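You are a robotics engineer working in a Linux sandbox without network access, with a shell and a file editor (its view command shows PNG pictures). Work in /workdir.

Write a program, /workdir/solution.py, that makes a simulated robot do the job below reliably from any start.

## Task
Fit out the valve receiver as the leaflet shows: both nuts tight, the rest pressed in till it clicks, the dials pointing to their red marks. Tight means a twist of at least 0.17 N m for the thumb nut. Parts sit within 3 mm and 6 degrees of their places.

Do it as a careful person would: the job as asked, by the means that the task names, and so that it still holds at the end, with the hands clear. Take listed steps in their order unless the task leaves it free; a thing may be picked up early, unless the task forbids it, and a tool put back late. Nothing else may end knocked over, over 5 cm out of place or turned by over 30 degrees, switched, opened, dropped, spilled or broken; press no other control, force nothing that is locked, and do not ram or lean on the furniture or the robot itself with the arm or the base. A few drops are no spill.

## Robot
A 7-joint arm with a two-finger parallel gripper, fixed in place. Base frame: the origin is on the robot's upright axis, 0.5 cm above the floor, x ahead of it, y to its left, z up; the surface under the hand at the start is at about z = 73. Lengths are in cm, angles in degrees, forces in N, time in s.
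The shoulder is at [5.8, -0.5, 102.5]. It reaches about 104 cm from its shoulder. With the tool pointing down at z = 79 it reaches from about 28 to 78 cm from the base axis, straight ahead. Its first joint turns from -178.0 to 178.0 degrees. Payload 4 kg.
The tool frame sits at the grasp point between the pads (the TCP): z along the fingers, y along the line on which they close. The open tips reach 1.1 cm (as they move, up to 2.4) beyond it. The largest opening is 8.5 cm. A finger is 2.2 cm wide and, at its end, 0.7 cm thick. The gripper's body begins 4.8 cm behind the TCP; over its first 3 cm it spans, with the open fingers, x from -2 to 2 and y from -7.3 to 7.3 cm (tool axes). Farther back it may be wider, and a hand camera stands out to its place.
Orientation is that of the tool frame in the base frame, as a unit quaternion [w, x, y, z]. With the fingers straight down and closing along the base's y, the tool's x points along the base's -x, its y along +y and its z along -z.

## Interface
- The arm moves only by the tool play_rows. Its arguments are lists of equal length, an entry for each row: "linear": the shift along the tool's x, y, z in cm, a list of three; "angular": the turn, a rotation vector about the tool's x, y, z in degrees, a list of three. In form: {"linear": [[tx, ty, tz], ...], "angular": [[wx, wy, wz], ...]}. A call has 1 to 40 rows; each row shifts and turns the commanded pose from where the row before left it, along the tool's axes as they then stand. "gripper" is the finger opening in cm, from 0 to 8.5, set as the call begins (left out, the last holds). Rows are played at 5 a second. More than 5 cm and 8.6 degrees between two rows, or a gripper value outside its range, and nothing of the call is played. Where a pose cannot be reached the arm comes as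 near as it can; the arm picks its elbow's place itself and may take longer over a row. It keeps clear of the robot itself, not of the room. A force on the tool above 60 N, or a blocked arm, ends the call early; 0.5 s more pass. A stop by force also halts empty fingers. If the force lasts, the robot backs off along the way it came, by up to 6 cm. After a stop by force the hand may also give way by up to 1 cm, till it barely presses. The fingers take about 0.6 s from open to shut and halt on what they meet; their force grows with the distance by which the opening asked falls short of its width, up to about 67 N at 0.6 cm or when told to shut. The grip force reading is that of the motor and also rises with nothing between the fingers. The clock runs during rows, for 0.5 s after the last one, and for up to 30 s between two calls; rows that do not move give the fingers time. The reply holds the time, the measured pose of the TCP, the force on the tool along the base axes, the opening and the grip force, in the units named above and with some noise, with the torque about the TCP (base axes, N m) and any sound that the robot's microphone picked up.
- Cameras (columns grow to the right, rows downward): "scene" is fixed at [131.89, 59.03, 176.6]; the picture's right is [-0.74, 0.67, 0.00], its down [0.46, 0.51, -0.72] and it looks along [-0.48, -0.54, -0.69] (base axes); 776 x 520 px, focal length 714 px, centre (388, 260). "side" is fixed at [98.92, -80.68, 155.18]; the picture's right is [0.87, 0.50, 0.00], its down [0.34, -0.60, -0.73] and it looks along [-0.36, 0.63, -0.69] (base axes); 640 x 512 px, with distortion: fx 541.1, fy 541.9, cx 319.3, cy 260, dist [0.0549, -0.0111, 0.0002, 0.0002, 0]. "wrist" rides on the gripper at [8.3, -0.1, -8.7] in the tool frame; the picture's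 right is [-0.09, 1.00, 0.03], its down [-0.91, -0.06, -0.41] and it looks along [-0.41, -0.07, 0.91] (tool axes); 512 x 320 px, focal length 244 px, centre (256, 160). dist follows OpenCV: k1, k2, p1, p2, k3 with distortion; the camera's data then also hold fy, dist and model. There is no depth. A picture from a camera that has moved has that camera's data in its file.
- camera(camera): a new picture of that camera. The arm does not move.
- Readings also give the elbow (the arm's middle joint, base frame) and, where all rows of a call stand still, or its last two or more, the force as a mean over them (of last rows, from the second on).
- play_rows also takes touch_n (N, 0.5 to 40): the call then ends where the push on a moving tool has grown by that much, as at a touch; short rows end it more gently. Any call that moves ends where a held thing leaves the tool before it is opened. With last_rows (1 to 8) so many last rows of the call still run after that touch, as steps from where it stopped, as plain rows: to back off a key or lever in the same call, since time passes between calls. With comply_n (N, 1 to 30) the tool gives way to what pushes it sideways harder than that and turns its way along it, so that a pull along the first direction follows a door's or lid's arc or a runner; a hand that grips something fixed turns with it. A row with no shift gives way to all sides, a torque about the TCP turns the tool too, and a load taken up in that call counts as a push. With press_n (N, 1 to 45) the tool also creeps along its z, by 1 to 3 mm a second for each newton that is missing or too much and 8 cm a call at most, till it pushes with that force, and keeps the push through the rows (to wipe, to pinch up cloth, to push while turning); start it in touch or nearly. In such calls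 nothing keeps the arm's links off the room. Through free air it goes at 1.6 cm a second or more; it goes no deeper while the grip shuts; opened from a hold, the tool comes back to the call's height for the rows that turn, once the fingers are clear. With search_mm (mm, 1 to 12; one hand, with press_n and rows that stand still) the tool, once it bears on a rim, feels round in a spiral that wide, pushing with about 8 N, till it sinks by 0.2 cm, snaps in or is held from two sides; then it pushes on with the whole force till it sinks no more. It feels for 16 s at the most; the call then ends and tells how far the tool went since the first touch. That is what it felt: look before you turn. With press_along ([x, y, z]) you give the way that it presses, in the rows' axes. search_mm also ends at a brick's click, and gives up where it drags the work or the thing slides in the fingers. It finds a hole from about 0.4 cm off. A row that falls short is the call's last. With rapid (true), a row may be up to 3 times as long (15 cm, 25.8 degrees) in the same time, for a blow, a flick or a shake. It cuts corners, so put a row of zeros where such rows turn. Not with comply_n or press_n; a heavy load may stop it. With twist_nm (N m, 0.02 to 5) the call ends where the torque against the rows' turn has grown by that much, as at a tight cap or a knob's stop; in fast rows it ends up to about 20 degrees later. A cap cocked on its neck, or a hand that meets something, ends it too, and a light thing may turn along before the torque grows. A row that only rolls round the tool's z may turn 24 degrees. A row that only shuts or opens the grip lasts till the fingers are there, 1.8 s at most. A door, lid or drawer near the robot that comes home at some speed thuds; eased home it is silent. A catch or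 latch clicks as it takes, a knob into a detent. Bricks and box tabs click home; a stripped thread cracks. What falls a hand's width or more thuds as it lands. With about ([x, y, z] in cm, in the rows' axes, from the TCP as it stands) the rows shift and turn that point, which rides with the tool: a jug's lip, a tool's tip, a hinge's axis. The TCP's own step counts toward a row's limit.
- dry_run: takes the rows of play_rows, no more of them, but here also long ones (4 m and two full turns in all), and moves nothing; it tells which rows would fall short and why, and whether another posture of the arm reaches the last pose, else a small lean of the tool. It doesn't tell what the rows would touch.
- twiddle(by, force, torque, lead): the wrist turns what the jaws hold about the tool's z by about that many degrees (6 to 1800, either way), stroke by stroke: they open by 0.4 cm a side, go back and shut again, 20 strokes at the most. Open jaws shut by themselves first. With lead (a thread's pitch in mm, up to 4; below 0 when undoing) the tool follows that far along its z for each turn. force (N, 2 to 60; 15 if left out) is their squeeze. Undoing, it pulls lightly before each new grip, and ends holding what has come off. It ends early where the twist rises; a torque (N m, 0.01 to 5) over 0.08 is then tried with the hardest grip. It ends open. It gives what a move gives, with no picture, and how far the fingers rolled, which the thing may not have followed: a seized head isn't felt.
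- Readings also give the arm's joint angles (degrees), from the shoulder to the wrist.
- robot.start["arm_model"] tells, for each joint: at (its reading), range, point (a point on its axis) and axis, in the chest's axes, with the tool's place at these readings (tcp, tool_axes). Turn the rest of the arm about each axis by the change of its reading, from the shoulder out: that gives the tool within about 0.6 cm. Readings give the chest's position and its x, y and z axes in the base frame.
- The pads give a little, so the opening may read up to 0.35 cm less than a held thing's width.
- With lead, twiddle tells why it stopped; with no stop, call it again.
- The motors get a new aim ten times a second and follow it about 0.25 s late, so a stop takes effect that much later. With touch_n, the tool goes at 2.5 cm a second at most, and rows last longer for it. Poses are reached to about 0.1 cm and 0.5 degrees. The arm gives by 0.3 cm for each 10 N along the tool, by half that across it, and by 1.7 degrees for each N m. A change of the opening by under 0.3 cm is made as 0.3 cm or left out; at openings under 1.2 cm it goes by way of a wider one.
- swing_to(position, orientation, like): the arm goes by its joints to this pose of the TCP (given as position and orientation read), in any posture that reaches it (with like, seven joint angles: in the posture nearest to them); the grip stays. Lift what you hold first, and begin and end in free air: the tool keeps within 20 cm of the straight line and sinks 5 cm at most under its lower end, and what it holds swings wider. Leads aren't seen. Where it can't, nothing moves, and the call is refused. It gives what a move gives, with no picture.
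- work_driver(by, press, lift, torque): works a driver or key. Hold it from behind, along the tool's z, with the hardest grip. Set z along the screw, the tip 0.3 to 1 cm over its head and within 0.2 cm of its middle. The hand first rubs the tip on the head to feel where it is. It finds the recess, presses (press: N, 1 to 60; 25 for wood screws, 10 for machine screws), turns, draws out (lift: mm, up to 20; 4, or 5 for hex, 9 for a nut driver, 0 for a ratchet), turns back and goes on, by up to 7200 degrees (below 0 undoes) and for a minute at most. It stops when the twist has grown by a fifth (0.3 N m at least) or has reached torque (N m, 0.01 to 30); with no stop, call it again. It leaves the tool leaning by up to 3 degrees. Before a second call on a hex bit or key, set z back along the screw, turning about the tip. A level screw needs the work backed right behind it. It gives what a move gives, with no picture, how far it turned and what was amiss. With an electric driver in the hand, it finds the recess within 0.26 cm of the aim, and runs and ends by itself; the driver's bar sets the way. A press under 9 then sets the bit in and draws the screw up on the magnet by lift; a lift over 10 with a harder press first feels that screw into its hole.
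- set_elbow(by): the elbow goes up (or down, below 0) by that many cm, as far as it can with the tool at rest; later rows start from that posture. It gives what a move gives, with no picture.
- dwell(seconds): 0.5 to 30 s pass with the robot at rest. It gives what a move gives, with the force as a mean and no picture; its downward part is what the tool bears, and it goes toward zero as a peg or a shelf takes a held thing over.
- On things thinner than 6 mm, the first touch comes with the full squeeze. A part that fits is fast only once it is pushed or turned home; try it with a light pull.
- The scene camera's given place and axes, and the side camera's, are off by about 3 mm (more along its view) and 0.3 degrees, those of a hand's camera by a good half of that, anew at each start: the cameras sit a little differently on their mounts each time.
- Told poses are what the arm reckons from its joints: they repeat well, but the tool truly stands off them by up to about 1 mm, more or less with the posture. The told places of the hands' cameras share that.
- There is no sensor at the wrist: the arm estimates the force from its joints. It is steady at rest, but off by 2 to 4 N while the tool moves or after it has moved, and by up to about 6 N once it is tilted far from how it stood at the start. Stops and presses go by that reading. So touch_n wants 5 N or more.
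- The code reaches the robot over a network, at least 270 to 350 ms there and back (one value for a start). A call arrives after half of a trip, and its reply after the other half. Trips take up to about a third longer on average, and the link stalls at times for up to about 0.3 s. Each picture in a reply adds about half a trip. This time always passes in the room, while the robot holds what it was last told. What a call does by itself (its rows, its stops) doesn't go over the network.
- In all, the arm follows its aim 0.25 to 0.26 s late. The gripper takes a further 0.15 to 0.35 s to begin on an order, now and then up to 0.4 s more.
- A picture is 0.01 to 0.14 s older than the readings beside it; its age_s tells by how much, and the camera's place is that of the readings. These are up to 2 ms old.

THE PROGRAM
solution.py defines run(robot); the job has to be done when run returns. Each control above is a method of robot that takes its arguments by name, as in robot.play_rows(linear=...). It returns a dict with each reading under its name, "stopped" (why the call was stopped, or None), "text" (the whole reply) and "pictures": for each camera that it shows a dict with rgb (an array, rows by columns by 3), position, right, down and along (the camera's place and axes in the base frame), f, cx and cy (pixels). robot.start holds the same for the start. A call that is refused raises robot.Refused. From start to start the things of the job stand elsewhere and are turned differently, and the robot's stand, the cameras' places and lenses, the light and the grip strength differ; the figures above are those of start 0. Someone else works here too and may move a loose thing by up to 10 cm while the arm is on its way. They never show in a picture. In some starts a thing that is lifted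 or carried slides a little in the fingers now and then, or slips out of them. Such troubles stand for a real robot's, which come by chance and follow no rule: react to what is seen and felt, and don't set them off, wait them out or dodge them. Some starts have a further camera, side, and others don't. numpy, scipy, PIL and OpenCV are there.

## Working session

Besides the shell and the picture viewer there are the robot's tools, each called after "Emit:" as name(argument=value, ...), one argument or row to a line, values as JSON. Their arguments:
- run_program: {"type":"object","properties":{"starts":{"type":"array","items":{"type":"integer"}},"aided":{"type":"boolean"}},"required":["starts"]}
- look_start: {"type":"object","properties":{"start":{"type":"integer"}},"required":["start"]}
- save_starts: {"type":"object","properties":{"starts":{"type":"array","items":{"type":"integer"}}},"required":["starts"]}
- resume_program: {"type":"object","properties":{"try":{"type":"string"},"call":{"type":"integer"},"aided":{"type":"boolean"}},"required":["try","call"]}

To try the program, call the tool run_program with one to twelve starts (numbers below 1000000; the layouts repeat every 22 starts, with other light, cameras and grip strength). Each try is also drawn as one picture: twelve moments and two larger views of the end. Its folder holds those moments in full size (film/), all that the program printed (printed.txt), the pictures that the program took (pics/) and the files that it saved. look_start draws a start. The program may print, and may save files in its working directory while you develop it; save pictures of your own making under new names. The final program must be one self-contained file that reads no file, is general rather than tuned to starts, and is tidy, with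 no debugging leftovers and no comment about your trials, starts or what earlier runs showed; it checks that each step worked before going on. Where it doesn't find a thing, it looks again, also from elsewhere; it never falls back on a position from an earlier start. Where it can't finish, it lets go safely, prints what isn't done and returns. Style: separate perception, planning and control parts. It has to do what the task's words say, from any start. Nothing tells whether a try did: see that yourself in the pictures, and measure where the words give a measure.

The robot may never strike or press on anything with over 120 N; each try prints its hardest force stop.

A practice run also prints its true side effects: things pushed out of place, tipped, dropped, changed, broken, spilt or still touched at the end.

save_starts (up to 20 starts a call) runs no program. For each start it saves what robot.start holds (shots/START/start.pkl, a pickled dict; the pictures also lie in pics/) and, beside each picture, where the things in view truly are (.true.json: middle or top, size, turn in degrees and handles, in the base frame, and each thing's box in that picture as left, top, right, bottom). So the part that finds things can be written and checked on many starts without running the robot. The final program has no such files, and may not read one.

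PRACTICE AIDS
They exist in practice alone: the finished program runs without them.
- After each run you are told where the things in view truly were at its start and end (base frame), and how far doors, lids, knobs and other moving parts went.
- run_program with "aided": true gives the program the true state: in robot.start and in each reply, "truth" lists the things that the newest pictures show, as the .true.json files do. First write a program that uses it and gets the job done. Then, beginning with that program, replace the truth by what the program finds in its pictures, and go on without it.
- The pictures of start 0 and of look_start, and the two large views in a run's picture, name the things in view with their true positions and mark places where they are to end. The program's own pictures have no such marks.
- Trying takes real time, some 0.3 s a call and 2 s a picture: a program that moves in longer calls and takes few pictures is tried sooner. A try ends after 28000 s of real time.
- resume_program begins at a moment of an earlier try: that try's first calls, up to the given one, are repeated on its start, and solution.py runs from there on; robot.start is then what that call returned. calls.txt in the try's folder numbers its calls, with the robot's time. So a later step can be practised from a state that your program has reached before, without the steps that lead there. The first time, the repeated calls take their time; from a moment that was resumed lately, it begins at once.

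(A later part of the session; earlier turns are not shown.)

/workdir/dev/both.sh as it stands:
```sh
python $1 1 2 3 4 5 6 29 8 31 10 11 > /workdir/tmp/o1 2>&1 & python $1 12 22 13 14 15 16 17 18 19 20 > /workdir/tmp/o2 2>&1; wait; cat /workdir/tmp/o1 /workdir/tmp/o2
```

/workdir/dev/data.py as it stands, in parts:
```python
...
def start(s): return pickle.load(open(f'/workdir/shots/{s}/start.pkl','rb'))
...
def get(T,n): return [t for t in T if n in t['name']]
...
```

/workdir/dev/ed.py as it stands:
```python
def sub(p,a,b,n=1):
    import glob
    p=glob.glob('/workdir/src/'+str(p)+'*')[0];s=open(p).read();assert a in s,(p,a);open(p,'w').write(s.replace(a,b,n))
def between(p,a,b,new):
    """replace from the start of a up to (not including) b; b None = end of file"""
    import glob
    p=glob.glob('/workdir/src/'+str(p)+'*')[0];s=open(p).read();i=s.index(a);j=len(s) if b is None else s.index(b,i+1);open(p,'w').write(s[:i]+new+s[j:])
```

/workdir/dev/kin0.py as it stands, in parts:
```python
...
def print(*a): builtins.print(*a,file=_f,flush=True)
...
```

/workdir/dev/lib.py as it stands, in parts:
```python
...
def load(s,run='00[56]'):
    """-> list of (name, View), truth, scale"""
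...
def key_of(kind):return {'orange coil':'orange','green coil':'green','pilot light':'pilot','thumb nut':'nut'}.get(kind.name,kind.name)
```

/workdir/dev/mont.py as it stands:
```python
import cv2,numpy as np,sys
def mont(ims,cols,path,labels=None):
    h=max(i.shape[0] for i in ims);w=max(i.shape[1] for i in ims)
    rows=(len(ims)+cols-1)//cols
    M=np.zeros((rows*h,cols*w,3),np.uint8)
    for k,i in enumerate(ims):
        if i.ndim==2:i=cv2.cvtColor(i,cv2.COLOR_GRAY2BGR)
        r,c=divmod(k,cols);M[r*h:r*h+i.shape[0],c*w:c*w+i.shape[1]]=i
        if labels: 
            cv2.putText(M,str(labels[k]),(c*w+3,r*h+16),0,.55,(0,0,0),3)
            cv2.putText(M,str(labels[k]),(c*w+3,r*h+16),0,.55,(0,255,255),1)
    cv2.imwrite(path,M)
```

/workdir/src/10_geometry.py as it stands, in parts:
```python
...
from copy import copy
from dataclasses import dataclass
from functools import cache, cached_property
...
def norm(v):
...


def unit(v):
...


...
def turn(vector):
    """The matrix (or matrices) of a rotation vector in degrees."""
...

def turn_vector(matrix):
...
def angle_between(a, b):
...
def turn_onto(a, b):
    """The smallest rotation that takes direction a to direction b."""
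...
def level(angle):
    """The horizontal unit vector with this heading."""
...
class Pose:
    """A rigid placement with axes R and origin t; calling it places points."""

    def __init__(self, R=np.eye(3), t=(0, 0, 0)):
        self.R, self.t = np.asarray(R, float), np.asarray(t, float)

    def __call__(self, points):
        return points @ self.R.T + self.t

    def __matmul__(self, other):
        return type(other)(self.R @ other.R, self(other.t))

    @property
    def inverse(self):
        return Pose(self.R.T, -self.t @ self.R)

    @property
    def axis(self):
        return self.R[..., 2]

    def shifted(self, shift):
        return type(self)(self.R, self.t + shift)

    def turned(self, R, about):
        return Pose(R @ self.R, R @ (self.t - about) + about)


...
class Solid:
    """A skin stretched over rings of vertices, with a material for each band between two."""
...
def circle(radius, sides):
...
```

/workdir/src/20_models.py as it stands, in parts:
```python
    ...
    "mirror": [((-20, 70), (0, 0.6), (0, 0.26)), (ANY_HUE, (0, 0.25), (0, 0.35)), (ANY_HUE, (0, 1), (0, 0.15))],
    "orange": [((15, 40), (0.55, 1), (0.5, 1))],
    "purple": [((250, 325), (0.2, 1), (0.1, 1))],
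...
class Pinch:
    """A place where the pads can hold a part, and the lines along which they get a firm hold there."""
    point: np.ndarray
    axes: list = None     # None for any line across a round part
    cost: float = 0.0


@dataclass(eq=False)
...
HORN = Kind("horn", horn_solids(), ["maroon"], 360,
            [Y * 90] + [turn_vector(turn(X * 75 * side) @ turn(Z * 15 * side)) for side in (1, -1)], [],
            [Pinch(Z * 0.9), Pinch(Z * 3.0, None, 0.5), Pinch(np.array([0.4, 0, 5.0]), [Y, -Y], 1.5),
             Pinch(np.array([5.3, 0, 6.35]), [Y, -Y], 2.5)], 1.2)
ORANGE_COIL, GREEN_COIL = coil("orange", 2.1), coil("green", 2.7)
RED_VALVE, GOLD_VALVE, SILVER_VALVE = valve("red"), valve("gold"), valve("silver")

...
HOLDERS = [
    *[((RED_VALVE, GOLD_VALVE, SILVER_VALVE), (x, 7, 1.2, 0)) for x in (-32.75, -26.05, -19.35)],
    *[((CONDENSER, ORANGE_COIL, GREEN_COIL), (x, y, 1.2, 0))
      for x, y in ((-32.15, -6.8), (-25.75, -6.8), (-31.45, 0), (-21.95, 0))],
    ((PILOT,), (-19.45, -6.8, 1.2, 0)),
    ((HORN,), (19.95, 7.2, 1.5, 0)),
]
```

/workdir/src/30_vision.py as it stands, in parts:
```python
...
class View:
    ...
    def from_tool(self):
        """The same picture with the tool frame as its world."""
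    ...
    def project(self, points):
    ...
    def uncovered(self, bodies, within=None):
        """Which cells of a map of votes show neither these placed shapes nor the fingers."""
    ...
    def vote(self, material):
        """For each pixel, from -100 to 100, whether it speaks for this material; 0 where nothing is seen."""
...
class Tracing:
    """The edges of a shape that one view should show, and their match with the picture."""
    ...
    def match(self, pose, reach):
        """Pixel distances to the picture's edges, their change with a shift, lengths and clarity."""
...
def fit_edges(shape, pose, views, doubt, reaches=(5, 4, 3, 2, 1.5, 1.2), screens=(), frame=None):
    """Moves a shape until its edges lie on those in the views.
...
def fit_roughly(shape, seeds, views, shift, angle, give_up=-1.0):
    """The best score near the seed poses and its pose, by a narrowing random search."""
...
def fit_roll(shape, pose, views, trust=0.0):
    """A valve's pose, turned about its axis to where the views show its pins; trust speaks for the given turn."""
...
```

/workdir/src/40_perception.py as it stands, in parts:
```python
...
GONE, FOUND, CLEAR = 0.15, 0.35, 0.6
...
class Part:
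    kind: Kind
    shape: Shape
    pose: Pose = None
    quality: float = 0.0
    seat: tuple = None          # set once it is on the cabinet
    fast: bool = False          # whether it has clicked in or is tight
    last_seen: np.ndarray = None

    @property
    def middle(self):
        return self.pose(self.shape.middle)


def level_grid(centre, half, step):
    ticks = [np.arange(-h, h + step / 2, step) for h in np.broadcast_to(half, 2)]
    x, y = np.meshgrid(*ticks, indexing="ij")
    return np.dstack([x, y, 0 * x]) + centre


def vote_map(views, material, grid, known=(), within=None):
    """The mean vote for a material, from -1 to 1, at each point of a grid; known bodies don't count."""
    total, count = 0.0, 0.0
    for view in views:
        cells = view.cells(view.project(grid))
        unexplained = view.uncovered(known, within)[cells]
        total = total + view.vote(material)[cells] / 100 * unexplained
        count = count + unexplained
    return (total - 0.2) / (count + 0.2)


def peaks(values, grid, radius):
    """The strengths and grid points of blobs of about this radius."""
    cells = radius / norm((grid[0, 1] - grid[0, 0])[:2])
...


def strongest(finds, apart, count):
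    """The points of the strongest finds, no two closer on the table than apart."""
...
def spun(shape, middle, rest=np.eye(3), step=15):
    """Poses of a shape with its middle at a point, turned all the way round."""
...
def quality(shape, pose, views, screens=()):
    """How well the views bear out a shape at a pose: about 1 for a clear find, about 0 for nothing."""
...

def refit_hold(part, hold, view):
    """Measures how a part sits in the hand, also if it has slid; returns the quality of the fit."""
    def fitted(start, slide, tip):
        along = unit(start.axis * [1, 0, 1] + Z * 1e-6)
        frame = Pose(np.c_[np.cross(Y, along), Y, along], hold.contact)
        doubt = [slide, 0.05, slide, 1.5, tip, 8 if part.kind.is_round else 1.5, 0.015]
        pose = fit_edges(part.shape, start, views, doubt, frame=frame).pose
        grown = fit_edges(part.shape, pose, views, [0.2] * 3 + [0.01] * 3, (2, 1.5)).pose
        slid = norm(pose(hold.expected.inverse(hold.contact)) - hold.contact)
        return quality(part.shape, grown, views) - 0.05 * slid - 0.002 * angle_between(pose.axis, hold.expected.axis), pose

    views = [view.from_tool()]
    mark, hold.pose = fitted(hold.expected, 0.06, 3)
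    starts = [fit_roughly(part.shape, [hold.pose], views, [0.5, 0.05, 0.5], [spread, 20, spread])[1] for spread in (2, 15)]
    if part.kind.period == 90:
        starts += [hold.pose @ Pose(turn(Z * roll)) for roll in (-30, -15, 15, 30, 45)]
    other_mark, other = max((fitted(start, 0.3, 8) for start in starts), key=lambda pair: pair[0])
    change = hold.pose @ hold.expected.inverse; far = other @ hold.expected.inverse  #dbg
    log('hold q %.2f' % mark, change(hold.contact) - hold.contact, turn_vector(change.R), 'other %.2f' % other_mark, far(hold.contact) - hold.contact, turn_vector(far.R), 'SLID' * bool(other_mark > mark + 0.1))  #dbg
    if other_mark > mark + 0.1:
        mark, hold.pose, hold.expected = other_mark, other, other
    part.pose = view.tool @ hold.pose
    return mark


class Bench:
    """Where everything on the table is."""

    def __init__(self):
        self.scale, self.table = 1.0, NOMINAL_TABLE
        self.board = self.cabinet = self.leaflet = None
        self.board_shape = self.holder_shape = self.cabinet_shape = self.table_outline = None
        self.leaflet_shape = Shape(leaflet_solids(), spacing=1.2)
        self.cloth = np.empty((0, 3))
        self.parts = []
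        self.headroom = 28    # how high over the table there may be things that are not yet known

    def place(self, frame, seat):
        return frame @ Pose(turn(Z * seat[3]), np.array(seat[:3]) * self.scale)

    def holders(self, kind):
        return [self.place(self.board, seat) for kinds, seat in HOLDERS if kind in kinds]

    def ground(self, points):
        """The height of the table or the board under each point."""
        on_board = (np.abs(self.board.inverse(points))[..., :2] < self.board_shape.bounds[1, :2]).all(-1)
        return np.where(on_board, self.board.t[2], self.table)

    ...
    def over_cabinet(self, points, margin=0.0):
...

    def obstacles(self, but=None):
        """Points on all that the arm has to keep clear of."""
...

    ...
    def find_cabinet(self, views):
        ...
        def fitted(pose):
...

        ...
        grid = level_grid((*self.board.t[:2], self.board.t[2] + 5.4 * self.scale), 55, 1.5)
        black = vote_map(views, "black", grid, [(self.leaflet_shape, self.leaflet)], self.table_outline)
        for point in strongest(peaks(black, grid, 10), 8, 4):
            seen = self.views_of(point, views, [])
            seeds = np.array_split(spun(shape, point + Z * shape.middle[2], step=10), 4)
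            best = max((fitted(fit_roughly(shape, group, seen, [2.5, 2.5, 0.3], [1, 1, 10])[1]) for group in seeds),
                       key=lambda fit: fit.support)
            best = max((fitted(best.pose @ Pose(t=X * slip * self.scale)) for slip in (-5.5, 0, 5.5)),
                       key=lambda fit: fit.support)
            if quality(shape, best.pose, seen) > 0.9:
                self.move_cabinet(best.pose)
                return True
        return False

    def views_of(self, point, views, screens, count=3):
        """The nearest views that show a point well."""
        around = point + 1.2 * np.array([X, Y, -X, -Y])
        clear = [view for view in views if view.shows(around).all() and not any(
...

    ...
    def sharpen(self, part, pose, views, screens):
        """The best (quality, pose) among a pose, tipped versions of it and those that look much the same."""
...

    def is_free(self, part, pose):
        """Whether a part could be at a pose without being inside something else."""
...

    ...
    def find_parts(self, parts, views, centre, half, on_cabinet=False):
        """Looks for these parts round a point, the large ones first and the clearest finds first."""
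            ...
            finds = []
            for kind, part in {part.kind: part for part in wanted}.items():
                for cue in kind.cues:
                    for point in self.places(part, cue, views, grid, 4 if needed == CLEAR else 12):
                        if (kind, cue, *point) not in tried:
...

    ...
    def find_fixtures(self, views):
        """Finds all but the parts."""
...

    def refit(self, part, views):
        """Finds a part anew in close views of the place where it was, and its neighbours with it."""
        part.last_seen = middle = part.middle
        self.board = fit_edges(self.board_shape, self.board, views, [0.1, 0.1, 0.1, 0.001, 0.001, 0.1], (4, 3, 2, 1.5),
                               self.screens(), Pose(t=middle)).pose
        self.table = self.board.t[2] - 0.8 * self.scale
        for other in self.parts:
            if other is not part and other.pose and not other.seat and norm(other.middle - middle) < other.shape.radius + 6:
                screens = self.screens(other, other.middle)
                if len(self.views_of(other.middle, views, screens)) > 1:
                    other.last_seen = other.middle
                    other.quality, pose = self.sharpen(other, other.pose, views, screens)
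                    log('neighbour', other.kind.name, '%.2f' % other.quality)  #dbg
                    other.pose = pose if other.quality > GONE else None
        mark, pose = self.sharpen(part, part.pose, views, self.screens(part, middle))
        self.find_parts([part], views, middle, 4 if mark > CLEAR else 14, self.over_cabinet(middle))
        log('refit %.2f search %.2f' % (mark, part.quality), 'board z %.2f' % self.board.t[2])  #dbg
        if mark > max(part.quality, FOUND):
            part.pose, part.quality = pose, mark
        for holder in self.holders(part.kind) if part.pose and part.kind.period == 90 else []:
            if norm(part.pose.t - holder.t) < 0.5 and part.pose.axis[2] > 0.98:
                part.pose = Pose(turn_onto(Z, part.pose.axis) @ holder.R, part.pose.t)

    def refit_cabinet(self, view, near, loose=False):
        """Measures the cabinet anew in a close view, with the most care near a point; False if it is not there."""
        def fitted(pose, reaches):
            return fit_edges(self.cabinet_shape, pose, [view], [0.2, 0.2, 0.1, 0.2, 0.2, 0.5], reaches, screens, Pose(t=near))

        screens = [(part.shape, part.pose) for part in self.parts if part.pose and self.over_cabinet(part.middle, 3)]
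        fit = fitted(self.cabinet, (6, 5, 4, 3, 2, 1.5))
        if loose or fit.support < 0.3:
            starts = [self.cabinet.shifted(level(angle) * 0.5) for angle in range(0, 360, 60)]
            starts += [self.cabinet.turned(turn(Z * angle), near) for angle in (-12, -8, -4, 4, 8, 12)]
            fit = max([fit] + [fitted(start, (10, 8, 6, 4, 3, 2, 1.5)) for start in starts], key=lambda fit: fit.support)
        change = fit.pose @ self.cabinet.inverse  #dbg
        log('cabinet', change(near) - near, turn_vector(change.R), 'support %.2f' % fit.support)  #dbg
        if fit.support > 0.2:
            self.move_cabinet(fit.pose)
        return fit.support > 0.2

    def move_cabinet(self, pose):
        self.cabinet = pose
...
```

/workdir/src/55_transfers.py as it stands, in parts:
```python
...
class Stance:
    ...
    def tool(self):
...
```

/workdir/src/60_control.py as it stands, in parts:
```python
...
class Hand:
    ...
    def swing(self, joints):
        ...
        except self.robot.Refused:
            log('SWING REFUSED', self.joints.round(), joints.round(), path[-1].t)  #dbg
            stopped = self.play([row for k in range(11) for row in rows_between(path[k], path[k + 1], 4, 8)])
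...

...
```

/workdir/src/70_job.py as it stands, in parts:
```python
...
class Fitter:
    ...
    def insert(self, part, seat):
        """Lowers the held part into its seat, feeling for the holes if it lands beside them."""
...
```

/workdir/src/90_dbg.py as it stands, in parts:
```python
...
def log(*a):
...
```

View /workdir/tmp/a.png

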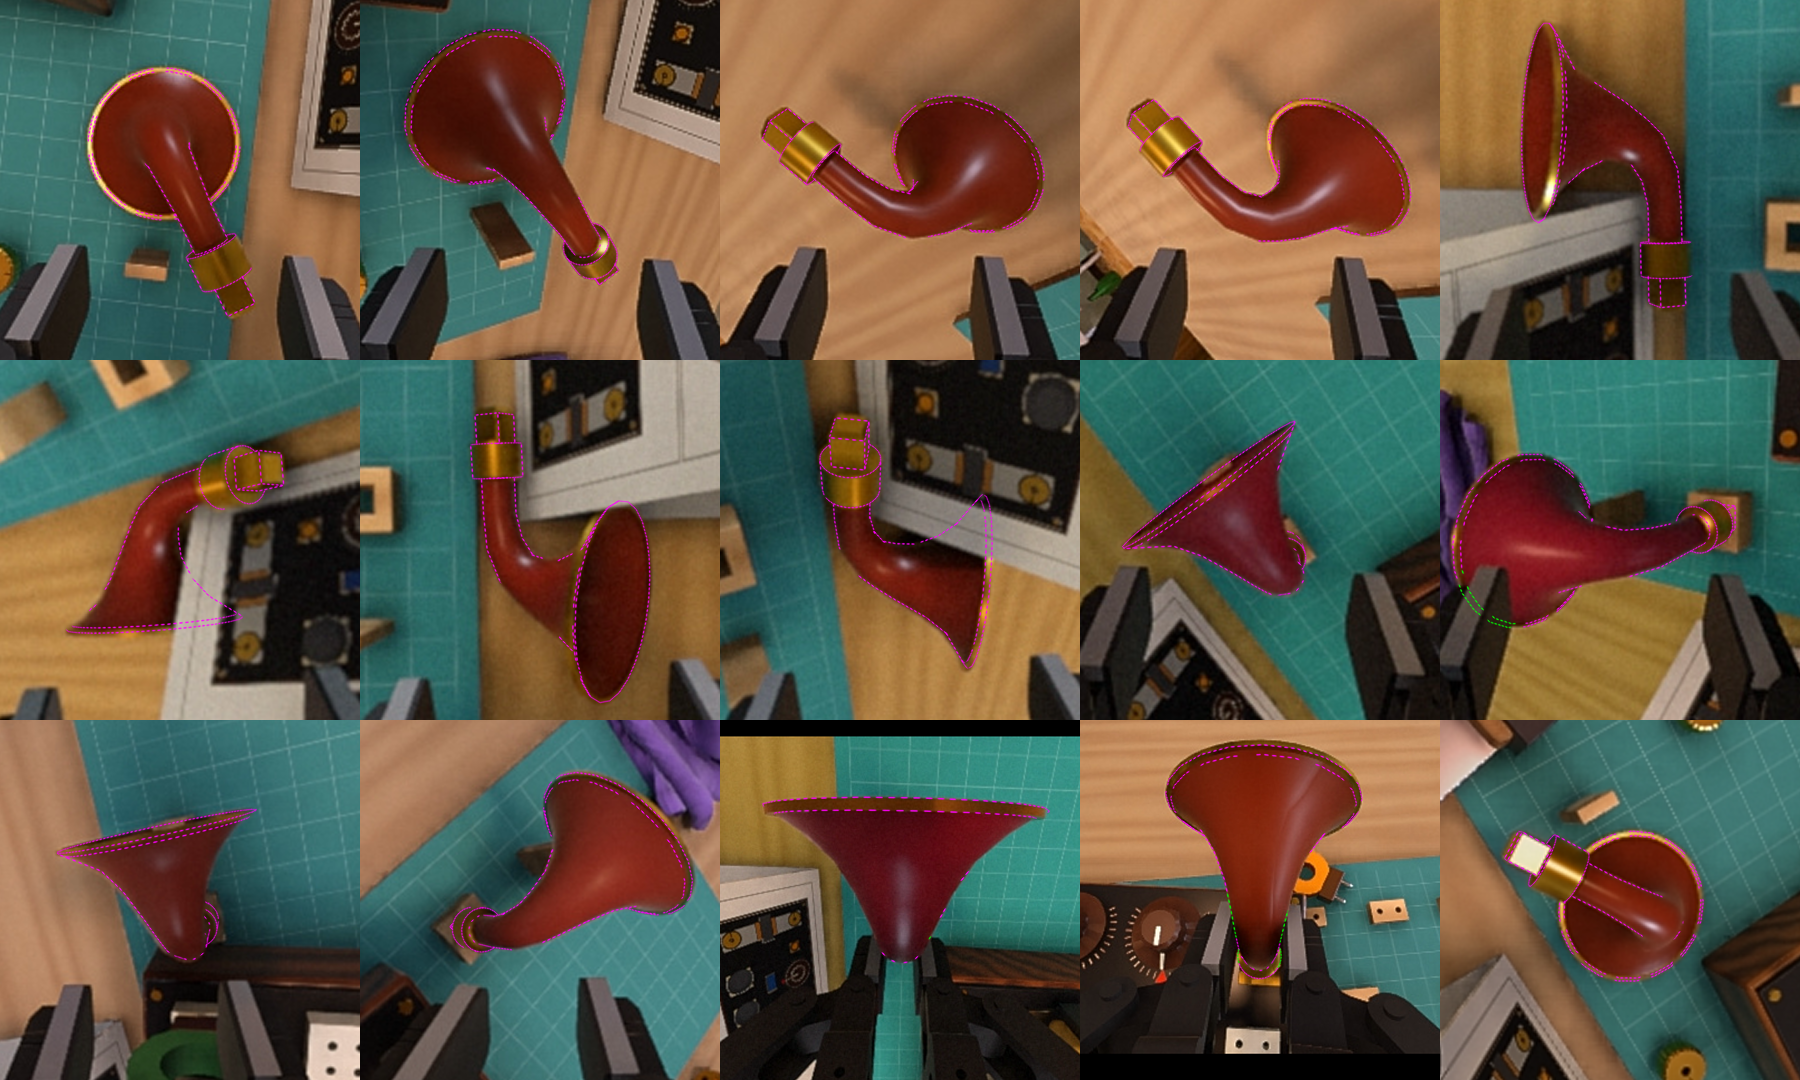

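```bash
cd /workdir && python - <<'E'
import sys;sys.path.insert(0,'dev')
from ed import *
between(20,'''    stations = [(0, 1.4''','''    return [neck,''','''    stations = [(0, 1.4, 0, 0.71), (0, 3, 2, 0.71), (0.18, 4.3, 20, 0.81), (0.76, 5.4, 45, 0.93),
                (1.45, 5.83, 60, 1.09), (2.4, 6.16, 72, 1.36), (3.6, 6.28, 86, 1.88), (4.5, 6.27, 90, 2.51),
                (5.3, 6.27, 90, 3.64), (5.41, 6.27, 90, 3.87), (5.52, 6.27, 90, 3.9), (5.53, 6.27, 90, 3.8)]
    rings = [Pose(turn(Y * bend), (x, 0, z))(circle(radius, 24)) for x, z, bend, radius in stations]
    neck = Solid(rings, ["maroon"] * 8 + ["brass"] * 2 + ["maroon"])
''')
E
for s in 1 2 10; do echo "--- $s"; grep -A200 -m1 '^stroke' runs/009_start$s/log.txt | grep -E '^(NUT|stroke)' | sed -E 's/ +/ /g; s/the twist at the wrist rose to the torque asked for/TW/; s/cabinet.*//; s/umb nut//' | cut -c1-150 | tail -17; done
```

```text
--- 1
NUT 315 1260 T [-0.08 0.08 0.13] F [-0.6 1.6 -0.9]  [67.0, 14.9, 81.7] yaw 97.0 
NUT 315 1575 T [ 0.07 -0.14 0.16] F [-1.3 -0.7 -1.3]  [67.0, 14.9, 81.7] yaw 142.0 
NUT 315 1890 T [ 0.01 -0.11 0.16] F [-0.6 0.1 0. ]  [67.0, 14.9, 81.6] yaw -173.0 
NUT 252 2142 stopped in row 33: the torque grew by the amount asked; the T [-0.07 -0.12 -0.05] F [-0.6 1.5 1.4]  [67.0, 14.9, 81.5] yaw -63.0 
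NUT 4 2146 stopped in row 3: the torque grew by the amount asked; the c T [-0.16 -0.18 -0.11] F [-1.7 0.7 0.6]  [67.0, 14.9, 81.5] yaw -60.0 
NUT open T [ 0. -0.15 0.09]  [67.0, 14.9, 81.5] yaw -60.0 
NUT shut T [-0.35 -0.13 0.27]  [67.0, 14.9, 81.5] yaw -60.0 
NUT step 0 T [-0.46 -0.23 0.16] F [-0.6 1. 0.3]  [67.0, 14.9, 81.5] yaw -62.0 
NUT step 1 T [0.53 0.07 0.31] F [-0.2 -1. 0.6]  [67.0, 14.9, 81.5] yaw -64.0 
NUT step 2 T [-0.39 0.16 0.3 ] F [0.7 0.2 1.5]  [67.0, 14.9, 81.5] yaw -65.0 
NUT step 3 T [-0.47 -0.02 0.31] F [0.7 1.4 0.7]  [67.0, 14.9, 81.5] yaw -67.0 
NUT step 4 T [0.03 0. 0.45] F [-4.9 -2. 14.3]  [67.0, 14.9, 81.5] yaw -69.0 
NUT step 5 T [-0.07 0.06 0.33] F [-6.9 -2.7 18.7]  [67.0, 14.9, 81.5] yaw -69.0 
NUT step 6 T [-0.14 -0.09 0.39] F [-5.7 -2.1 19.7]  [67.0, 14.9, 81.5] yaw -70.0 
NUT step 7 T [0.01 0.04 0.4 ] F [-4.8 -2.5 19.2]  [67.0, 14.9, 81.5] yaw -71.0 
NUT step 8 T [-0.11 0.07 0.41] F [-5.5 -2.7 19.8]  [67.1, 14.9, 81.5] yaw -72.0 
NUT step 9 T [-0.11 -0.13 0.61] F [-4.5 -3.2 20.1]  [67.1, 14.9, 81.5] yaw -74.0 
--- 2
NUT 70 1085 stopped in row 11: the torque grew by the amount asked; the T [ 0.02 0.17 -0.25] F [ 1.7 0.7 -2. ]  [84.5, -6.3, 80.5] yaw -163.0 
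NUT 45 1129 stopped in row 7: the torque grew by the amount asked; the c T [ 0.34 0.03 -0.15] F [-0.5 -2.1 -0.5]  [84.6, -6.3, 80.5] yaw 164.0 
NUT 90 1219 T [-0.06 0.17 -0.25] F [1.3 0.7 1.2]  [84.6, -6.3, 80.5] yaw 158.0 
NUT 90 1309 T [ 0.43 0.3 -0.23] F [ 3.1 -1.5 0.8]  [84.6, -6.3, 80.5] yaw 142.0 
NUT 17 1326 stopped in row 5: the torque grew by the amount asked; the c T [ 0.16 0.1 -0.08] F [ 1.5 -0.9 -3.2]  [84.6, -6.3, 80.5] yaw 141.0 
NUT open T [-0.06 0.17 -0.3 ]  [84.6, -6.3, 80.5] yaw 141.0 
NUT shut T [-0.06 0.13 -0.17]  [84.6, -6.2, 80.5] yaw 143.0 
NUT step 0 T [ 0.02 0.39 -0.16] F [ 2.1 -0.2 2. ]  [84.6, -6.2, 80.5] yaw 143.0 
NUT step 1 T [ 0.39 0.13 -0.06] F [ 0.9 -4. 2.3]  [84.6, -6.2, 80.5] yaw 141.0 
NUT step 2 T [ 0.02 0.3 -0.17] F [ 0.6 -1.5 3.4]  [84.6, -6.2, 80.5] yaw 139.0 
NUT step 3 T [ 0.04 0.09 -0.16] F [ 1. -0.6 1.5]  [84.6, -6.2, 80.5] yaw 138.0 
NUT step 4 T [ 0.18 0.15 -0.06] F [-4.7 -2.2 15.1]  [84.6, -6.2, 80.5] yaw 135.0 
NUT step 5 T [ 0.04 0.49 -0.06] F [-3.6 -1.1 18.3]  [84.7, -6.2, 80.5] yaw 133.0 
NUT step 6 T [ 0.07 0.27 -0.11] F [-4.8 -2.1 19.3]  [84.8, -6.2, 80.5] yaw 130.0 
NUT step 7 T [ 0.08 0.36 -0.1 ] F [-3.4 -1.3 18.1]  [84.8, -6.2, 80.5] yaw 128.0 
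NUT step 8 T [ 0.29 0.21 -0.16] F [-6. -2.5 19.3]  [84.8, -6.2, 80.5] yaw 125.0 
NUT step 9 T [ 0.21 0.3 -0.08] F [-3.3 -1.6 19.9]  [84.9, -6.2, 80.5] yaw 123.0 
--- 10
NUT 315 816 T [-0.34 0.18 -0.04] F [-2.1 2.2 -2.5]  [64.5, 5.8, 81.8] yaw -122.0 
NUT 106 923 stopped in row 15: the torque grew by the amount asked; the T [-0.7 0.1 -0.02] F [-0.7 2.6 -1.5]  [64.5, 5.8, 81.8] yaw 135.0 
NUT 315 1238 T [-0.39 0.25 -0.17] F [1. 3.5 0.4]  [64.5, 5.8, 81.7] yaw 179.0 
NUT 315 1553 T [-0.14 0.19 -0.12] F [ 0.6 1. -2.5]  [64.4, 5.8, 81.6] yaw -132.0 
NUT 224 1778 stopped in row 29: the torque grew by the amount asked; the T [-0.39 -0.06 -0.04] F [-0.7 3.6 -1.3]  [64.4, 5.8, 81.6] yaw 5.0 
NUT open T [-0.62 0.15 0. ]  [64.4, 5.8, 81.6] yaw 5.0 
NUT shut T [-0.63 0.2 -0.02]  [64.4, 5.8, 81.6] yaw 5.0 
NUT step 0 T [-0.55 -0.07 -0.03] F [-1.5 2.7 -0.7]  [64.4, 5.8, 81.6] yaw 3.0 
NUT step 1 T [-0.99 0.02 -0.1 ] F [-1.1 4.6 0.5]  [64.4, 5.8, 81.6] yaw 0.0 
NUT step 2 T [-0.63 0.17 0.04] F [-0.5 3.3 -1.8]  [64.4, 5.8, 81.6] yaw -2.0 
NUT step 3 T [-0.62 0.11 -0.18] F [ 0.3 2.8 -2.2]  [64.4, 5.8, 81.6] yaw -5.0 
NUT step 4 T [-0.64 0.24 -0.13] F [-4.7 1.7 15.6]  [64.5, 5.8, 81.6] yaw -8.0 
NUT step 5 T [-0.54 0.12 -0.04] F [-5. 0.8 19.3]  [64.5, 5.8, 81.6] yaw -10.0 
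NUT step 6 T [-0.52 -0.03 -0.01] F [-6.2 0.1 19.2]  [64.5, 5.8, 81.6] yaw -13.0 
NUT step 7 T [-0.72 0.26 -0.07] F [-5.3 0.8 21.4]  [64.5, 5.8, 81.6] yaw -15.0 
NUT step 8 T [-0.93 0.35 -0.04] F [-3.8 2.1 18.2]  [64.5, 5.8, 81.6] yaw -18.0 
NUT step 9 T [-0.79 0.39 -0.18] F [-4.3 2.2 18.9]  [64.5, 5.8, 81.6] yaw -20.0 
```

```bash
cd /workdir && cat > tmp/tn.py <<'E'
import re,glob,numpy as np
D=[];F=[]
for f in glob.glob('runs/009_*/log.txt'):
    prev=None
    for l in open(f):
        m=re.match(r"   \. \d+ \S+ (\w+) (\{.*?\}) p (\[.*?\]) F (\[.*?\]) T (\[.*?\]) g (\S+)",l)
        if not m:continue
        o=eval(m[2]);cur=(m[1],o,eval(m[4]),eval(m[5]))
        if prev and prev[0]=='swing' and o.get('d')==[0,0,0] and o.get('gripper',0)>1:D.append(np.subtract(cur[3],prev[3]));F.append(np.subtract(cur[2],prev[2]))
        prev=cur
print(len(D),np.std(D,0),np.median(np.abs(D),0)*1.48,np.std(F,0))
E
python tmp/tn.py; for s in 3 8 14 18; do echo "--- $s"; grep -A400 -m1 '^stroke' runs/009_start$s/log.txt | grep -E '^(NUT|stroke)' | sed -E 's/ +/ /g; s/stopped in row ([0-9]+).* T \[/STOP\1 T [/; s/cabinet.*//; s/umb nut//; s/F \[[^]]*\]//; s/\[[0-9.-]+, [0-9.-]+, //; s/NUT //' | tr '\n' ';' | cut -c1-1100; echo; done; grep -h twidd runs/008_start6/log.txt | cut -c1-420 | tail -3
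```

```text
61 [0.05617524 0.03172798 0.03066932] [0.0148 0.0148 0.0148] [0.23264785 0.25897094 0.306231  ]
--- 3
stroke 2.9497428663996548 120 lean 11.999999999999988 [0. 0. 1.81];120 120 T [ 0.02 -0.08 -0.2 ]   81.2] yaw 129.0 ;120 240 T [ 0.12 0.02 -0.27]   81.2] yaw 10.0 ;120 360 T [ 0.32 0.08 -0.11]   81.2] yaw -110.0 ;120 481 T [ 0.22 0.22 -0.21]   81.2] yaw 130.0 ;17 498 STOP5 T [ 0.02 0.09 -0.16]   81.2] yaw 113.0 ;120 618 T [ 0.15 -0.06 -0.15]   81.1] yaw -7.0 ;120 738 T [ 0.02 0.18 -0.04]   81.1] yaw -127.0 ;28 767 STOP6 T [ 0.34 0.31 -0.01]   81.1] yaw -156.0 ;120 887 T [ 0. 0.09 -0.11]   81.1] yaw 84.0 ;120 1007 T [ 0.14 0.16 -0.09]   81.0] yaw -36.0 ;120 1127 T [ 0.21 0.1 -0.23]   81.0] yaw -156.0 ;120 1247 T [ 0.1 -0.17 -0.07]   81.0] yaw 84.0 ;120 1367 T [ 0.16 -0.08 -0.13]   81.0] yaw -36.0 ;5 1372 STOP3 T [ 0.11 0.16 -0.15]   81.0] yaw -42.0 ;open T [ 0.15 0. -0.08]  81.0] yaw -42.0 ;shut T [ 0.11 -0.08 -0.1 ]  81.0] yaw -42.0 ;step 0 T [ 0.28 -0.02 -0.05]   81.0] yaw -44.0 ;step 1 T [ 0.12 0.01 -0.19]   81.0] yaw -47.0 ;step 2 T [0.19 0.1 0.04]   81.0] yaw -49.0 ;step 3 T [0.33 0.03 0.01]   81.0] yaw -52.0 ;step 4 T [0.27 0.04 0.04]   80.6] yaw -55.0 ;step 5 T [ 0.18 -0.12 -0.0

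--- 8
stroke 1.298282883717608 315 lean 0.0 [0. 0. 1.81];315 315 T [-0.01 0.29 0.09]   82.1] yaw 99.0 ;315 630 T [0.09 0.35 0.03]   82.0] yaw 148.0 ;315 946 T [0.2 0.11 0.06]   82.0] yaw -165.0 ;315 1261 T [-0.14 0.14 -0.07]   81.9] yaw -122.0 ;315 1576 T [0.2 0.04 0.06]   81.8] yaw -72.0 ;315 1891 T [-0.06 0.22 0.09]   81.7] yaw -31.0 ;315 2206 T [ 0.08 -0.07 0.06]   81.7] yaw -78.0 ;315 2521 T [-0.1 0.06 0.1 ]   81.7] yaw -79.0 ;5 2526 STOP3 T [ 0. -0.18 0.1 ]   81.7] yaw -79.0 ;4 2530 STOP3 T [-0.03 -0.23 -0.09]   81.7] yaw -81.0 ;open T [ 0.1 -0.04 -0.01]  81.7] yaw -81.0 ;shut T [ 0.5 -0.03 -0.13]  81.7] yaw -81.0 ;step 0 T [0.24 0.07 0.21]   81.7] yaw -81.0 ;step 1 T [0.28 0.32 0.13]   81.7] yaw -83.0 ;step 2 T [0.51 0.08 0.15]   81.7] yaw -85.0 ;step 3 T [-0.48 0.43 0.22]   81.7] yaw -87.0 ;step 4 T [0.24 0.24 0.3 ]   81.7] yaw -88.0 ;step 5 T [-0.44 0.28 0.36]   81.7] yaw -90.0 ;step 6 T [-0.02 0.29 0.54]   81.7] yaw -92.0 ;step 7 T [-0.01 0.26 0.44]   81.7] yaw -94.0 ;step 8 T [0. 0.17 0.42]   81.7] yaw -96.0 ;step 9 T [0.13 0.24 0.4 ]   81.7] yaw -98.0 ;

--- 14
stroke 1.514801333083371 315 lean 0.0 [0. 0. 1.82];315 315 T [-0.01 0.03 0.12]   81.3] yaw 49.0 ;315 630 T [-0.39 0.3 -0.04]   81.2] yaw 96.0 ;315 945 T [-0.24 0.33 -0.01]   81.1] yaw 139.0 ;315 1260 T [-0.46 0.05 -0.06]   81.1] yaw -173.0 ;315 1575 T [-0.36 0.13 0. ]   81.0] yaw -131.0 ;253 1829 STOP33 T [-0.18 0.05 0.18]   81.0] yaw -7.0 ;18 1847 STOP5 T [-0.37 -0.06 -0.02]   81.0] yaw -7.0 ;open T [-0.07 0. 0.02]  81.0] yaw -7.0 ;shut T [ 0.28 0.06 -0.04]  81.0] yaw -7.0 ;step 0 T [0.22 0.13 0.19]   81.0] yaw -9.0 ;step 1 T [-0.2 0.08 0.32]   81.0] yaw -10.0 ;step 2 T [-0.23 0.23 0.28]   81.0] yaw -11.0 ;step 3 T [-0.12 0.05 0.27]   81.0] yaw -11.0 ;step 4 T [0.05 0.11 0.23]   80.9] yaw -11.0 ;step 5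 T [-0.24 0.23 0.28]   80.9] yaw -11.0 ;step 6 T [-0.22 0.34 0.23]   80.9] yaw -13.0 ;step 7 T [-0.42 0.59 0.28]   80.9] yaw -15.0 ;step 8 T [-0.37 0.35 0.41]   80.9] yaw -17.0 ;step 9 T [-0.54 0.18 0.45]   80.9] yaw -19.0 ;

--- 18
stroke 1.1963492884707096 315 lean 0.0 [0. 0. 1.81];315 315 T [-0.28 -0.05 0.01]   82.0] yaw 139.0 ;315 630 T [ 0.08 0.01 -0.14]   81.9] yaw -176.0 ;315 945 T [ 0.25 0. -0.09]   81.8] yaw -131.0 ;315 1260 T [ 0.02 -0.15 0.02]   81.8] yaw -86.0 ;315 1576 T [ 0.1 0.11 -0.08]   81.7] yaw -40.0 ;315 1891 T [-0.01 -0.05 0.05]   81.6] yaw 5.0 ;315 2206 T [0.02 0.16 0.04]   81.6] yaw 50.0 ;18 2225 STOP4 T [-0.1 0.04 -0.02]   81.6] yaw 32.0 ;176 2400 STOP24 T [-0.24 0.13 -0.13]   81.5] yaw -126.0 ;open T [ 0.02 0.12 -0.09]  81.5] yaw -126.0 ;shut T [ 0.36 -0.25 0.01]  81.5] yaw -126.0 ;step 0 T [ 0.4 -0.58 0.32]   81.5] yaw -128.0 ;step 1 T [ 0.3 -0.44 0.39]   81.5] yaw -131.0 ;step 2 T [ 0.1 -0.1 0.17]   81.5] yaw -133.0 ;step 3 T [-0.4 0.12 0.42]   81.5] yaw -136.0 ;step 4 T [-0.28 0.48 0.23]   81.5] yaw -137.0 ;step 5 T [-0.19 -0.15 0.44]   81.5] yaw -140.0 ;step 6 T [-0.12 -0.04 0.51]   81.5] yaw -142.0 ;step 7 T [-0.38 0.3 0.62]   81.5] yaw -144.0 ;step 8 T [-0.29 0.33 0.7 ]   81.5] yaw -146.0 ;step 9 T [-0.08 0.04 0.73]   81.5] yaw -148.0 ;

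   . 115 610.5 twidd {'by': 1080, 'force': 15, 'torque': 0.25, 'lead': 1.5} p [40.34, 57.79, 82.88] F [0.42, 0.9, 0.91] T [-0.22, 0.02, 0.02] g 1.28 0.1 q [66, 63, 22, 44, -20, 76, -160] {'fingers rolled': 900.0, 'strokes': 6}
twiddled (array([ 0.02,  0.26, -0.57]), array([   0.61,   -1.98, -140.54]))
d027_twiddled_thumbnut q -0.06 true-est [-6.14 -6.85 -1.87] tilt 0/0 yaw 136.0/-58
```

```bash
cd /workdir; grep -h 'swing_to REFUSED' runs/009_*/log.txt | sed -E 's/[0-9.]+/N/g' | sort | uniq -c; grep -h 'SWING REFUSED' runs/009_*/log.txt | sed -E 's/ +/ /g; s/\. / /g;s/SWING REFUSED//' | head -40 | cut -d']' -f1,2
```

```text
     36    N swing_to REFUSED it found no way there; nothing moved
 [ 1 52 4 86 94 63 -60.] [ 9 31 0 134 157 33 7.
 [-43 51 -1 86 -60 50 -60.] [ 19 21 0 125 -71 -21 49.
 [-14 58 -2 64 -45 78 -55.] [-19 59 -1 67 -95 -0 -9.
 [-17 59 3 67 -78 2 -29.] [ -23 60 0 70 -145 -78 36.
 [-14 30 3 90 -38 69 -69.] [-24 36 0 120 -54 -31 22.
 [-44 27 8 138 52 -23 -55.] [30 43 0 85 48 86 47.
 [31 45 1 82 48 88 47.] [-51 19 0 135 71 -15 -76.
 [ 4 50 -0 93 -83 33 122.] [ -8 25 -0 133 -163 24 -8.
 [ 55 30 -4 126 83 -43 -33.] [ 38 46 -2 76 23 32 -51.
 [ 103 72 2 41 47 97 -123.] [55 64 0 35 36 86 79.
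 [ 56 19 -6 123 97 -38 -53.] [ 37 30 -3 101 29 11 -66.
 [ 37 32 -2 99 29 12 -63.] [ 61 19 0 124 95 -41 -51.
 [ 54 18 -8 125 95 -38 -51.] [ 36 28 -4 104 27 9 -66.
 [ 38 29 -0 104 23 8 -60.] [ 60 18 0 125 93 -41 -50.
 [ 16 33 -14 105 -82 12 -77.] [ 27 28 0 103 110 -19 86.
 [ 34 32 7 102 114 -16 77.] [ 6 41 4 90 38 30 104.
 [ 71 42 3 105 -53 -23 33.] [ 16 45 0 63 -30 88 -60.
 [ 29 40 0 87 39 23 -44.] [ 41 27 0 120 108 -46 -39.
 [-70 33 -2 103 90 -35 -58.] [-42 46 -1 71 34 36 -53.
 [-77 55 -1 84 -75 58 131.] [-27 62 -0 42 -35 78 -81.
 [-32 57 -1 42 -41 94 -74.] [-69 53 -0 86 -63 37 123.
 [ 43 17 -6 119 -143 -37 96.] [ 18 37 -3 83 -70 9 43.
 [-16 67 -4 34 46 -2 106.] [-20 70 -1 30 95 -47 102.
 [-13 57 -1 70 -47 12 -30.] [ 15 39 0 117 -74 -54 29.
 [-64 60 1 85 105 -59 -34.] [ 2 18 0 118 58 33 82.
 [-44 42 2 83 -29 60 -70.] [ 8 49 0 42 21 94 79.
 [-59 56 1 95 111 -58 -36.] [-29 56 1 69 38 11 -59.
 [-23 36 2 101 57 44 58.] [ 4 31 0 123 167 21 8.
 [-21 24 -30 125 157 29 21.] [-44 39 0 109 84 -30 -49.
 [-60 57 2 95 116 -72 -28.] [-35 52 1 72 42 13 -48.
 [-35 54 -1 67 45 18 -48.] [-61 57 0 96 116 -71 -28.
 [-60 56 2 96 116 -72 -28.] [-35 52 1 72 42 14 -48.
 [-36 53 -1 73 41 14 -46.] [-61 60 0 95 116 -69 -26.
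 [-56 63 0 84 103 -65 -37.] [-14 63 0 52 61 24 10.
 [ 34 38 0 92 -47 30 66.] [ 55 44 0 85 -84 -14 103.
 [ 69 45 24 86 -58 -1 66.] [ 77 49 0 78 -122 -58 140.
```

```bash
cd /workdir && python - <<'E'
import sys;sys.path.insert(0,'dev')
from ed import *
sub(20,'''"orange": [((15, 40), (0.55, 1), (0.5, 1))],''','''"orange": [((15, 40), (0.55, 1), (0.5, 1)), ((12, 30), (0.42, 1), (0.85, 1))],''')
sub(20,'''    cost: float = 0.0

''','''    cost: float = 0.0     # infinite where the hold is only good enough for moving the part

''')
sub(20,'''[Y, -Y], 1.5),''','''[Y], np.inf),''');sub(20,'''[Y, -Y], 2.5)], 1.2)''','''[Y], np.inf)], 1.2)''')
sub(10,'import dataclass','import dataclass, field')
sub(40,'''    last_seen: np.ndarray = None
''','''    last_seen: np.ndarray = None
    failures: list = field(default_factory=list)    # tool poses at which handling it went wrong
''')
between(40,'def vote_map','def peaks','''def vote_map(views, material, grid, known=(), within=None):
    """The vote for a material, from -1 to 1, at each point of a grid. Near views count most, known bodies not at all."""
    total, count = 0.0, 0.0
    for view in views:
        cells = view.cells(view.project(grid))
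        weight = view.uncovered(known, within)[cells] * unit(view.camera.t - grid)[..., 2] ** 4
        total = total + view.vote(material)[cells] / 100 * weight
        count = count + weight
    return (total - 0.02) / (count + 0.02)


''')
between(40,'def refit_hold','class Bench','''def refit_hold(part, hold, view):
    """Measures how a part sits in the hand; returns the quality of the fit and whether the part has slid."""
    def fitted(start, slide, tip):
        along = unit(start.axis * [1, 0, 1] + Z * 1e-6)
        frame = Pose(np.c_[np.cross(Y, along), Y, along], hold.contact)
        doubt = [slide, 0.05, slide, 1.5, tip, 0.01 if part.kind.is_round else 1.5, 0.015]
        fit = fit_edges(part.shape, start, views, doubt, frame=frame)
        eye = views[0].camera.t
        as_seen = Pose(fit.pose.R, eye + (fit.pose.t - eye) / fit.growth)
        return quality(part.shape, as_seen, views) - 0.002 * angle_between(fit.pose.axis, hold.expected.axis), fit.pose

    views = [view.from_tool()]
    mark, hold.pose = fitted(hold.expected, 0.06, 3)
    sag = unit(-view.tool.R[2] * [1, 0, 1])
    others = [fitted(hold.expected.shifted(sag * slide), 0.08, 3) for slide in (0.4, 0.7, 1.0, 1.4)]
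    if mark < CLEAR:
        others += [fitted(hold.expected.turned(turn(Y * tip), hold.contact), 0.08, 5) for tip in (-36, -24, -12, 12, 24, 36)]
    if max(mark, *(other_mark for other_mark, _ in others)) < FOUND:
        others += [fitted(fit_roughly(part.shape, [hold.pose], views, [0.5, 0.05, 0.5], [spread, 25, spread])[1], 0.3, 8)
                   for spread in (2, 15)]
    other_mark, other = max(others, key=lambda pair: pair[0])
    slid = other_mark > max(mark + 0.2, FOUND)
    change = hold.pose @ hold.expected.inverse; far = other @ hold.expected.inverse  #dbg
    log('hold q %.2f' % mark, change(hold.contact) - hold.contact, turn_vector(change.R), 'other %.2f' % other_mark, far(hold.contact) - hold.contact, turn_vector(far.R), 'SLID' * bool(slid))  #dbg
    if slid:
        mark, hold.pose, hold.expected = other_mark, other, other
    part.pose = view.tool @ hold.pose
    return mark, slid


def follow(shape, pose, views, near, tilt, screens):
    """Fits a large thing that may have been pushed a little, with the most care near a point."""
    def fitted(start, reaches):
        return fit_edges(shape, start, views, [0.2, 0.2, 0.1, tilt, tilt, 0.5], reaches, screens, Pose(t=near))

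    fit = fitted(pose, (6, 5, 4, 3, 2, 1.5))
    if fit.support < 0.36:
        starts = [pose.shifted(level(angle) * 0.6) for angle in range(0, 360, 60)]
        starts += [pose.turned(turn(Z * angle), near) for angle in (-12, -8, -4, 4, 8, 12)]
        other = max((fitted(start, (12, 9, 6, 4, 3, 2, 1.5)) for start in starts), key=lambda fit: fit.support)
        if other.support > fit.support + 0.03:
            return other
    return fit


''')
between(40,'''    def holders(self, kind):''','''    def ground(''','''    def holders(self, kind):
        """The poses in which a kind of part can stand in the holders on the board."""
        turns = range(0, 360, 90) if kind is HORN else [0]
        return [self.place(self.board, (*seat, angle)) for kinds, seat in HOLDERS if kind in kinds for angle in turns]

''')
sub(20,'(x, 7, 1.2, 0))','(x, 7, 1.2))');sub(20,'GREEN_COIL), (x, y, 1.2, 0))','GREEN_COIL), (x, y, 1.2))');sub(20,'(-19.45, -6.8, 1.2, 0)','(-19.45, -6.8, 1.2)');sub(20,'(19.95, 7.2, 1.5, 0)','(19.95, 7.2, 1.5)')
between(40,'''        black = vote_map(views, "black"''','''    def views_of''','''        black = vote_map(views, "black", grid, [(self.leaflet_shape, self.leaflet)], self.table_outline)
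        for point in strongest(peaks(black, grid, 10), 8, 4) + [grid.mean((0, 1))]:
            seen = self.views_of(point, views, [])
            seeds = np.array_split(spun(shape, point + Z * shape.middle[2], step=10), 6)
            best = max((fitted(fit_roughly(shape, group, seen, [3, 3, 0.3], [1, 1, 10])[1]) for group in seeds),
                       key=lambda fit: fit.support)
            best = max((fitted(self.place(best.pose, (slip, 0, 0, angle))) for slip in (-5.5, 0, 5.5) for angle in (0, 180)),
                       key=lambda fit: fit.support)
            fitted_parts = [(part.shape, self.place(best.pose, part.seat)) for part in self.parts if part.seat]
            log('cabinet q', quality(shape, best.pose, seen, fitted_parts))  #dbg
            if quality(shape, best.pose, seen, fitted_parts) > 0.85 - 0.015 * len(fitted_parts):
                self.move_cabinet(best.pose)
                return True
        return False

''')
sub(40,'''            for kind, part in {part.kind: part for part in wanted}.items():
''','''            for kind, part in {part.kind: part for part in wanted}.items():
                finds += [(kind, *find) for find in self.in_holders(part, views, centre, norm(np.ones(2) * half))]
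''')
sub(40,'''    def is_free(self''','''    def in_holders(self, part, views, centre, radius):
        """The (quality, pose, views) of a part for each holder near a point in which it may stand."""
        for pose in self.holders(part.kind):
            middle = pose(part.shape.middle)
            if norm((middle - centre)[:2]) < radius and (seen := self.views_of(middle, views, self.screens(part, middle))):
                yield *self.fitted(part, pose, seen), seen

    def is_free(self''')
between(40,'''    def refit(self, part, views):''','''    def move_cabinet''','''    def refit(self, part, views):
        """Finds a part anew in close views of the place where it was, and its neighbours with it."""
        part.last_seen = middle = part.middle
        board = follow(self.board_shape, self.board, views, middle, 0.001, self.screens())
        if board.support > 0.2:
            self.board, self.table = board.pose, board.pose.t[2] - 0.8 * self.scale
        for other in self.neighbours(part, 6):
            screens = self.screens(other, other.middle)
            if len(self.views_of(other.middle, views, screens)) > 1:
                other.last_seen = other.middle
                other.quality, pose = self.sharpen(other, other.pose, views, screens)
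                log('neighbour', other.kind.name, '%.2f' % other.quality)  #dbg
                other.pose = pose if other.quality > GONE else None
        mark, pose = self.sharpen(part, part.pose, views, self.screens(part, middle))
        self.find_parts([part], views, middle, 4 if mark > CLEAR else 14, self.over_cabinet(middle))
        log('refit %.2f search %.2f' % (mark, part.quality), 'board z %.2f support %.2f' % (self.board.t[2], board.support))  #dbg
        if mark > max(part.quality, FOUND):
            part.pose, part.quality = pose, mark
        self.find_parts([other for other in self.lost if other is not part], views, middle, 12)
        if part.pose and part.kind in VALVES:
            holder = min(self.holders(part.kind), key=lambda holder: norm(part.pose.t - holder.t))
            standing = norm(part.pose.t - holder.t) < 0.5 and part.pose.axis[2] > 0.98
            upright = Pose(turn_onto(Z, part.pose.axis) @ holder.R, part.pose.t)
            part.pose = upright if standing else fit_roll(part.shape, part.pose, views)

    def refit_cabinet(self, views, near):
        """Measures the cabinet anew, with the most care near a point; False if the views show that it is not there."""
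        screens = [(part.shape, part.pose) for part in self.parts if part.pose and self.over_cabinet(part.middle, 3)]
        if max(Tracing(self.cabinet_shape, self.cabinet, view, screens).share for view in views) < 0.25:
            log('cabinet unseen')  #dbg
            return True
        fit = follow(self.cabinet_shape, self.cabinet, views, near, 0.2, screens)
        change = fit.pose @ self.cabinet.inverse  #dbg
        log('cabinet', change(near) - near, turn_vector(change.R), 'support %.2f' % fit.support)  #dbg
        if fit.support > 0.2:
            self.move_cabinet(fit.pose)
        return fit.support > 0.2

    def misfit(self, part, seat):
        """A part's pose relative to its seat."""
        return self.place(self.cabinet, seat).inverse @ part.pose

    def is_in_seat(self, part, seat):
        misfit = self.misfit(part, seat)
        return norm(misfit.t[:2]) < 0.3 and abs(misfit.t[2]) < 0.75 * part.depth and angle_between(misfit.axis, Z) < 10

''')
sub(40,'''    def obstacles(self''','''    @property
    def lost(self):
        return [part for part in self.parts if not part.pose]

    def neighbours(self, part, gap):
        """The loose parts near a part, the nearest first."""
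        gaps = {other: norm(other.middle - part.middle) - other.shape.radius
                for other in self.parts if other is not part and other.pose and not other.seat}
        return sorted((other for other in gaps if gaps[other] < gap), key=gaps.get)

    def obstacles(self''')
sub(40,'''        return self.pose(self.shape.middle)

''','''        return self.pose(self.shape.middle)

    @property
    def depth(self):
        return self.kind.depth * self.shape.scale

''')
sub(20,'RED_VALVE, GOLD_VALVE, SILVER_VALVE = valve','VALVES = RED_VALVE, GOLD_VALVE, SILVER_VALVE = valve')
sub(20,'((RED_VALVE, GOLD_VALVE, SILVER_VALVE), (x, 7','(VALVES, (x, 7')
E
cat > dev/testsurvey.py <<'E'
from lib import *
def check(B,T,verbose=False):
    out=[]
    for p in B.parts:
        ts=D.get(T,key_of(p.kind))
        if p.pose is None:out.append(f'{p.kind.name} MISSING');continue
        if not ts:continue
        t=min(ts,key=lambda t:norm(t['centre']-p.middle));d=norm(t['centre']-p.middle);dt=angle_between(p.pose.axis,Z)-t['tilt']
        if d>.4 or abs(dt)>10 or verbose:out.append(f'{p.kind.name} d={d:.1f} tilt {t["tilt"]}{dt:+.0f} q={p.quality:.2f}')
    return out
if __name__=='__main__':
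  for s in map(int,sys.argv[1:]) if sys.argv[1:] else D.STARTS:
    V,T,sc=load(s);W=[v for v in V if v.name=='survey'];B=Bench();t=time.time();ok=B.find_fixtures(W);t1=time.time()-t
    if not ok:print(s,'NO FIXTURES');continue
    B.find_parts(B.parts,W+[v for v in V if v.name not in('scene','survey','cab')][::2],B.board.t,(58,34));t2=time.time()-t
    c=check(B,T)
    for p in B.parts:
        if p.pose:
            U=sorted([v for v in V if key_of(p.kind) in v.name],key=lambda v:norm(v.project(p.middle)-v.centre))[:2]
            if U:B.refit(p,U)
    print(s,f'{t1:.0f} {t2:.0f} {time.time()-t:.0f}s',c,check(B,T),'minq %.2f'%min([p.quality for p in B.parts if p.pose] or [0]),flush=True)
    pickle.dump(dict(scale=B.scale,table=B.table,cloth=B.cloth,table_outline=B.table_outline,poses=[p and (p.R,p.t) for p in [B.board,B.cabinet,B.leaflet]+[p.pose for p in B.parts]]),open(f'/workdir/tmp/bench{s}.pkl','wb'))
E
cd dev && (timeout 3000 sh both.sh testsurvey.py > /workdir/tmp/survey.out 2>&1 &) ; grep -h '^cabinet' /workdir/runs/009*/log.txt | awk '{print $NF}' | sort -n | awk '{a[NR]=$1}END{for(k=1;k<=20;k++)printf "%s ",a[int(NR*k*k/400)+1];print NR}'
```

```text
0.31 0.32 0.33 0.35 0.36 0.37 0.37 0.39 0.40 0.41 0.42 0.43 0.44 0.45 0.46 0.47 0.49 0.50 0.52  299
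```

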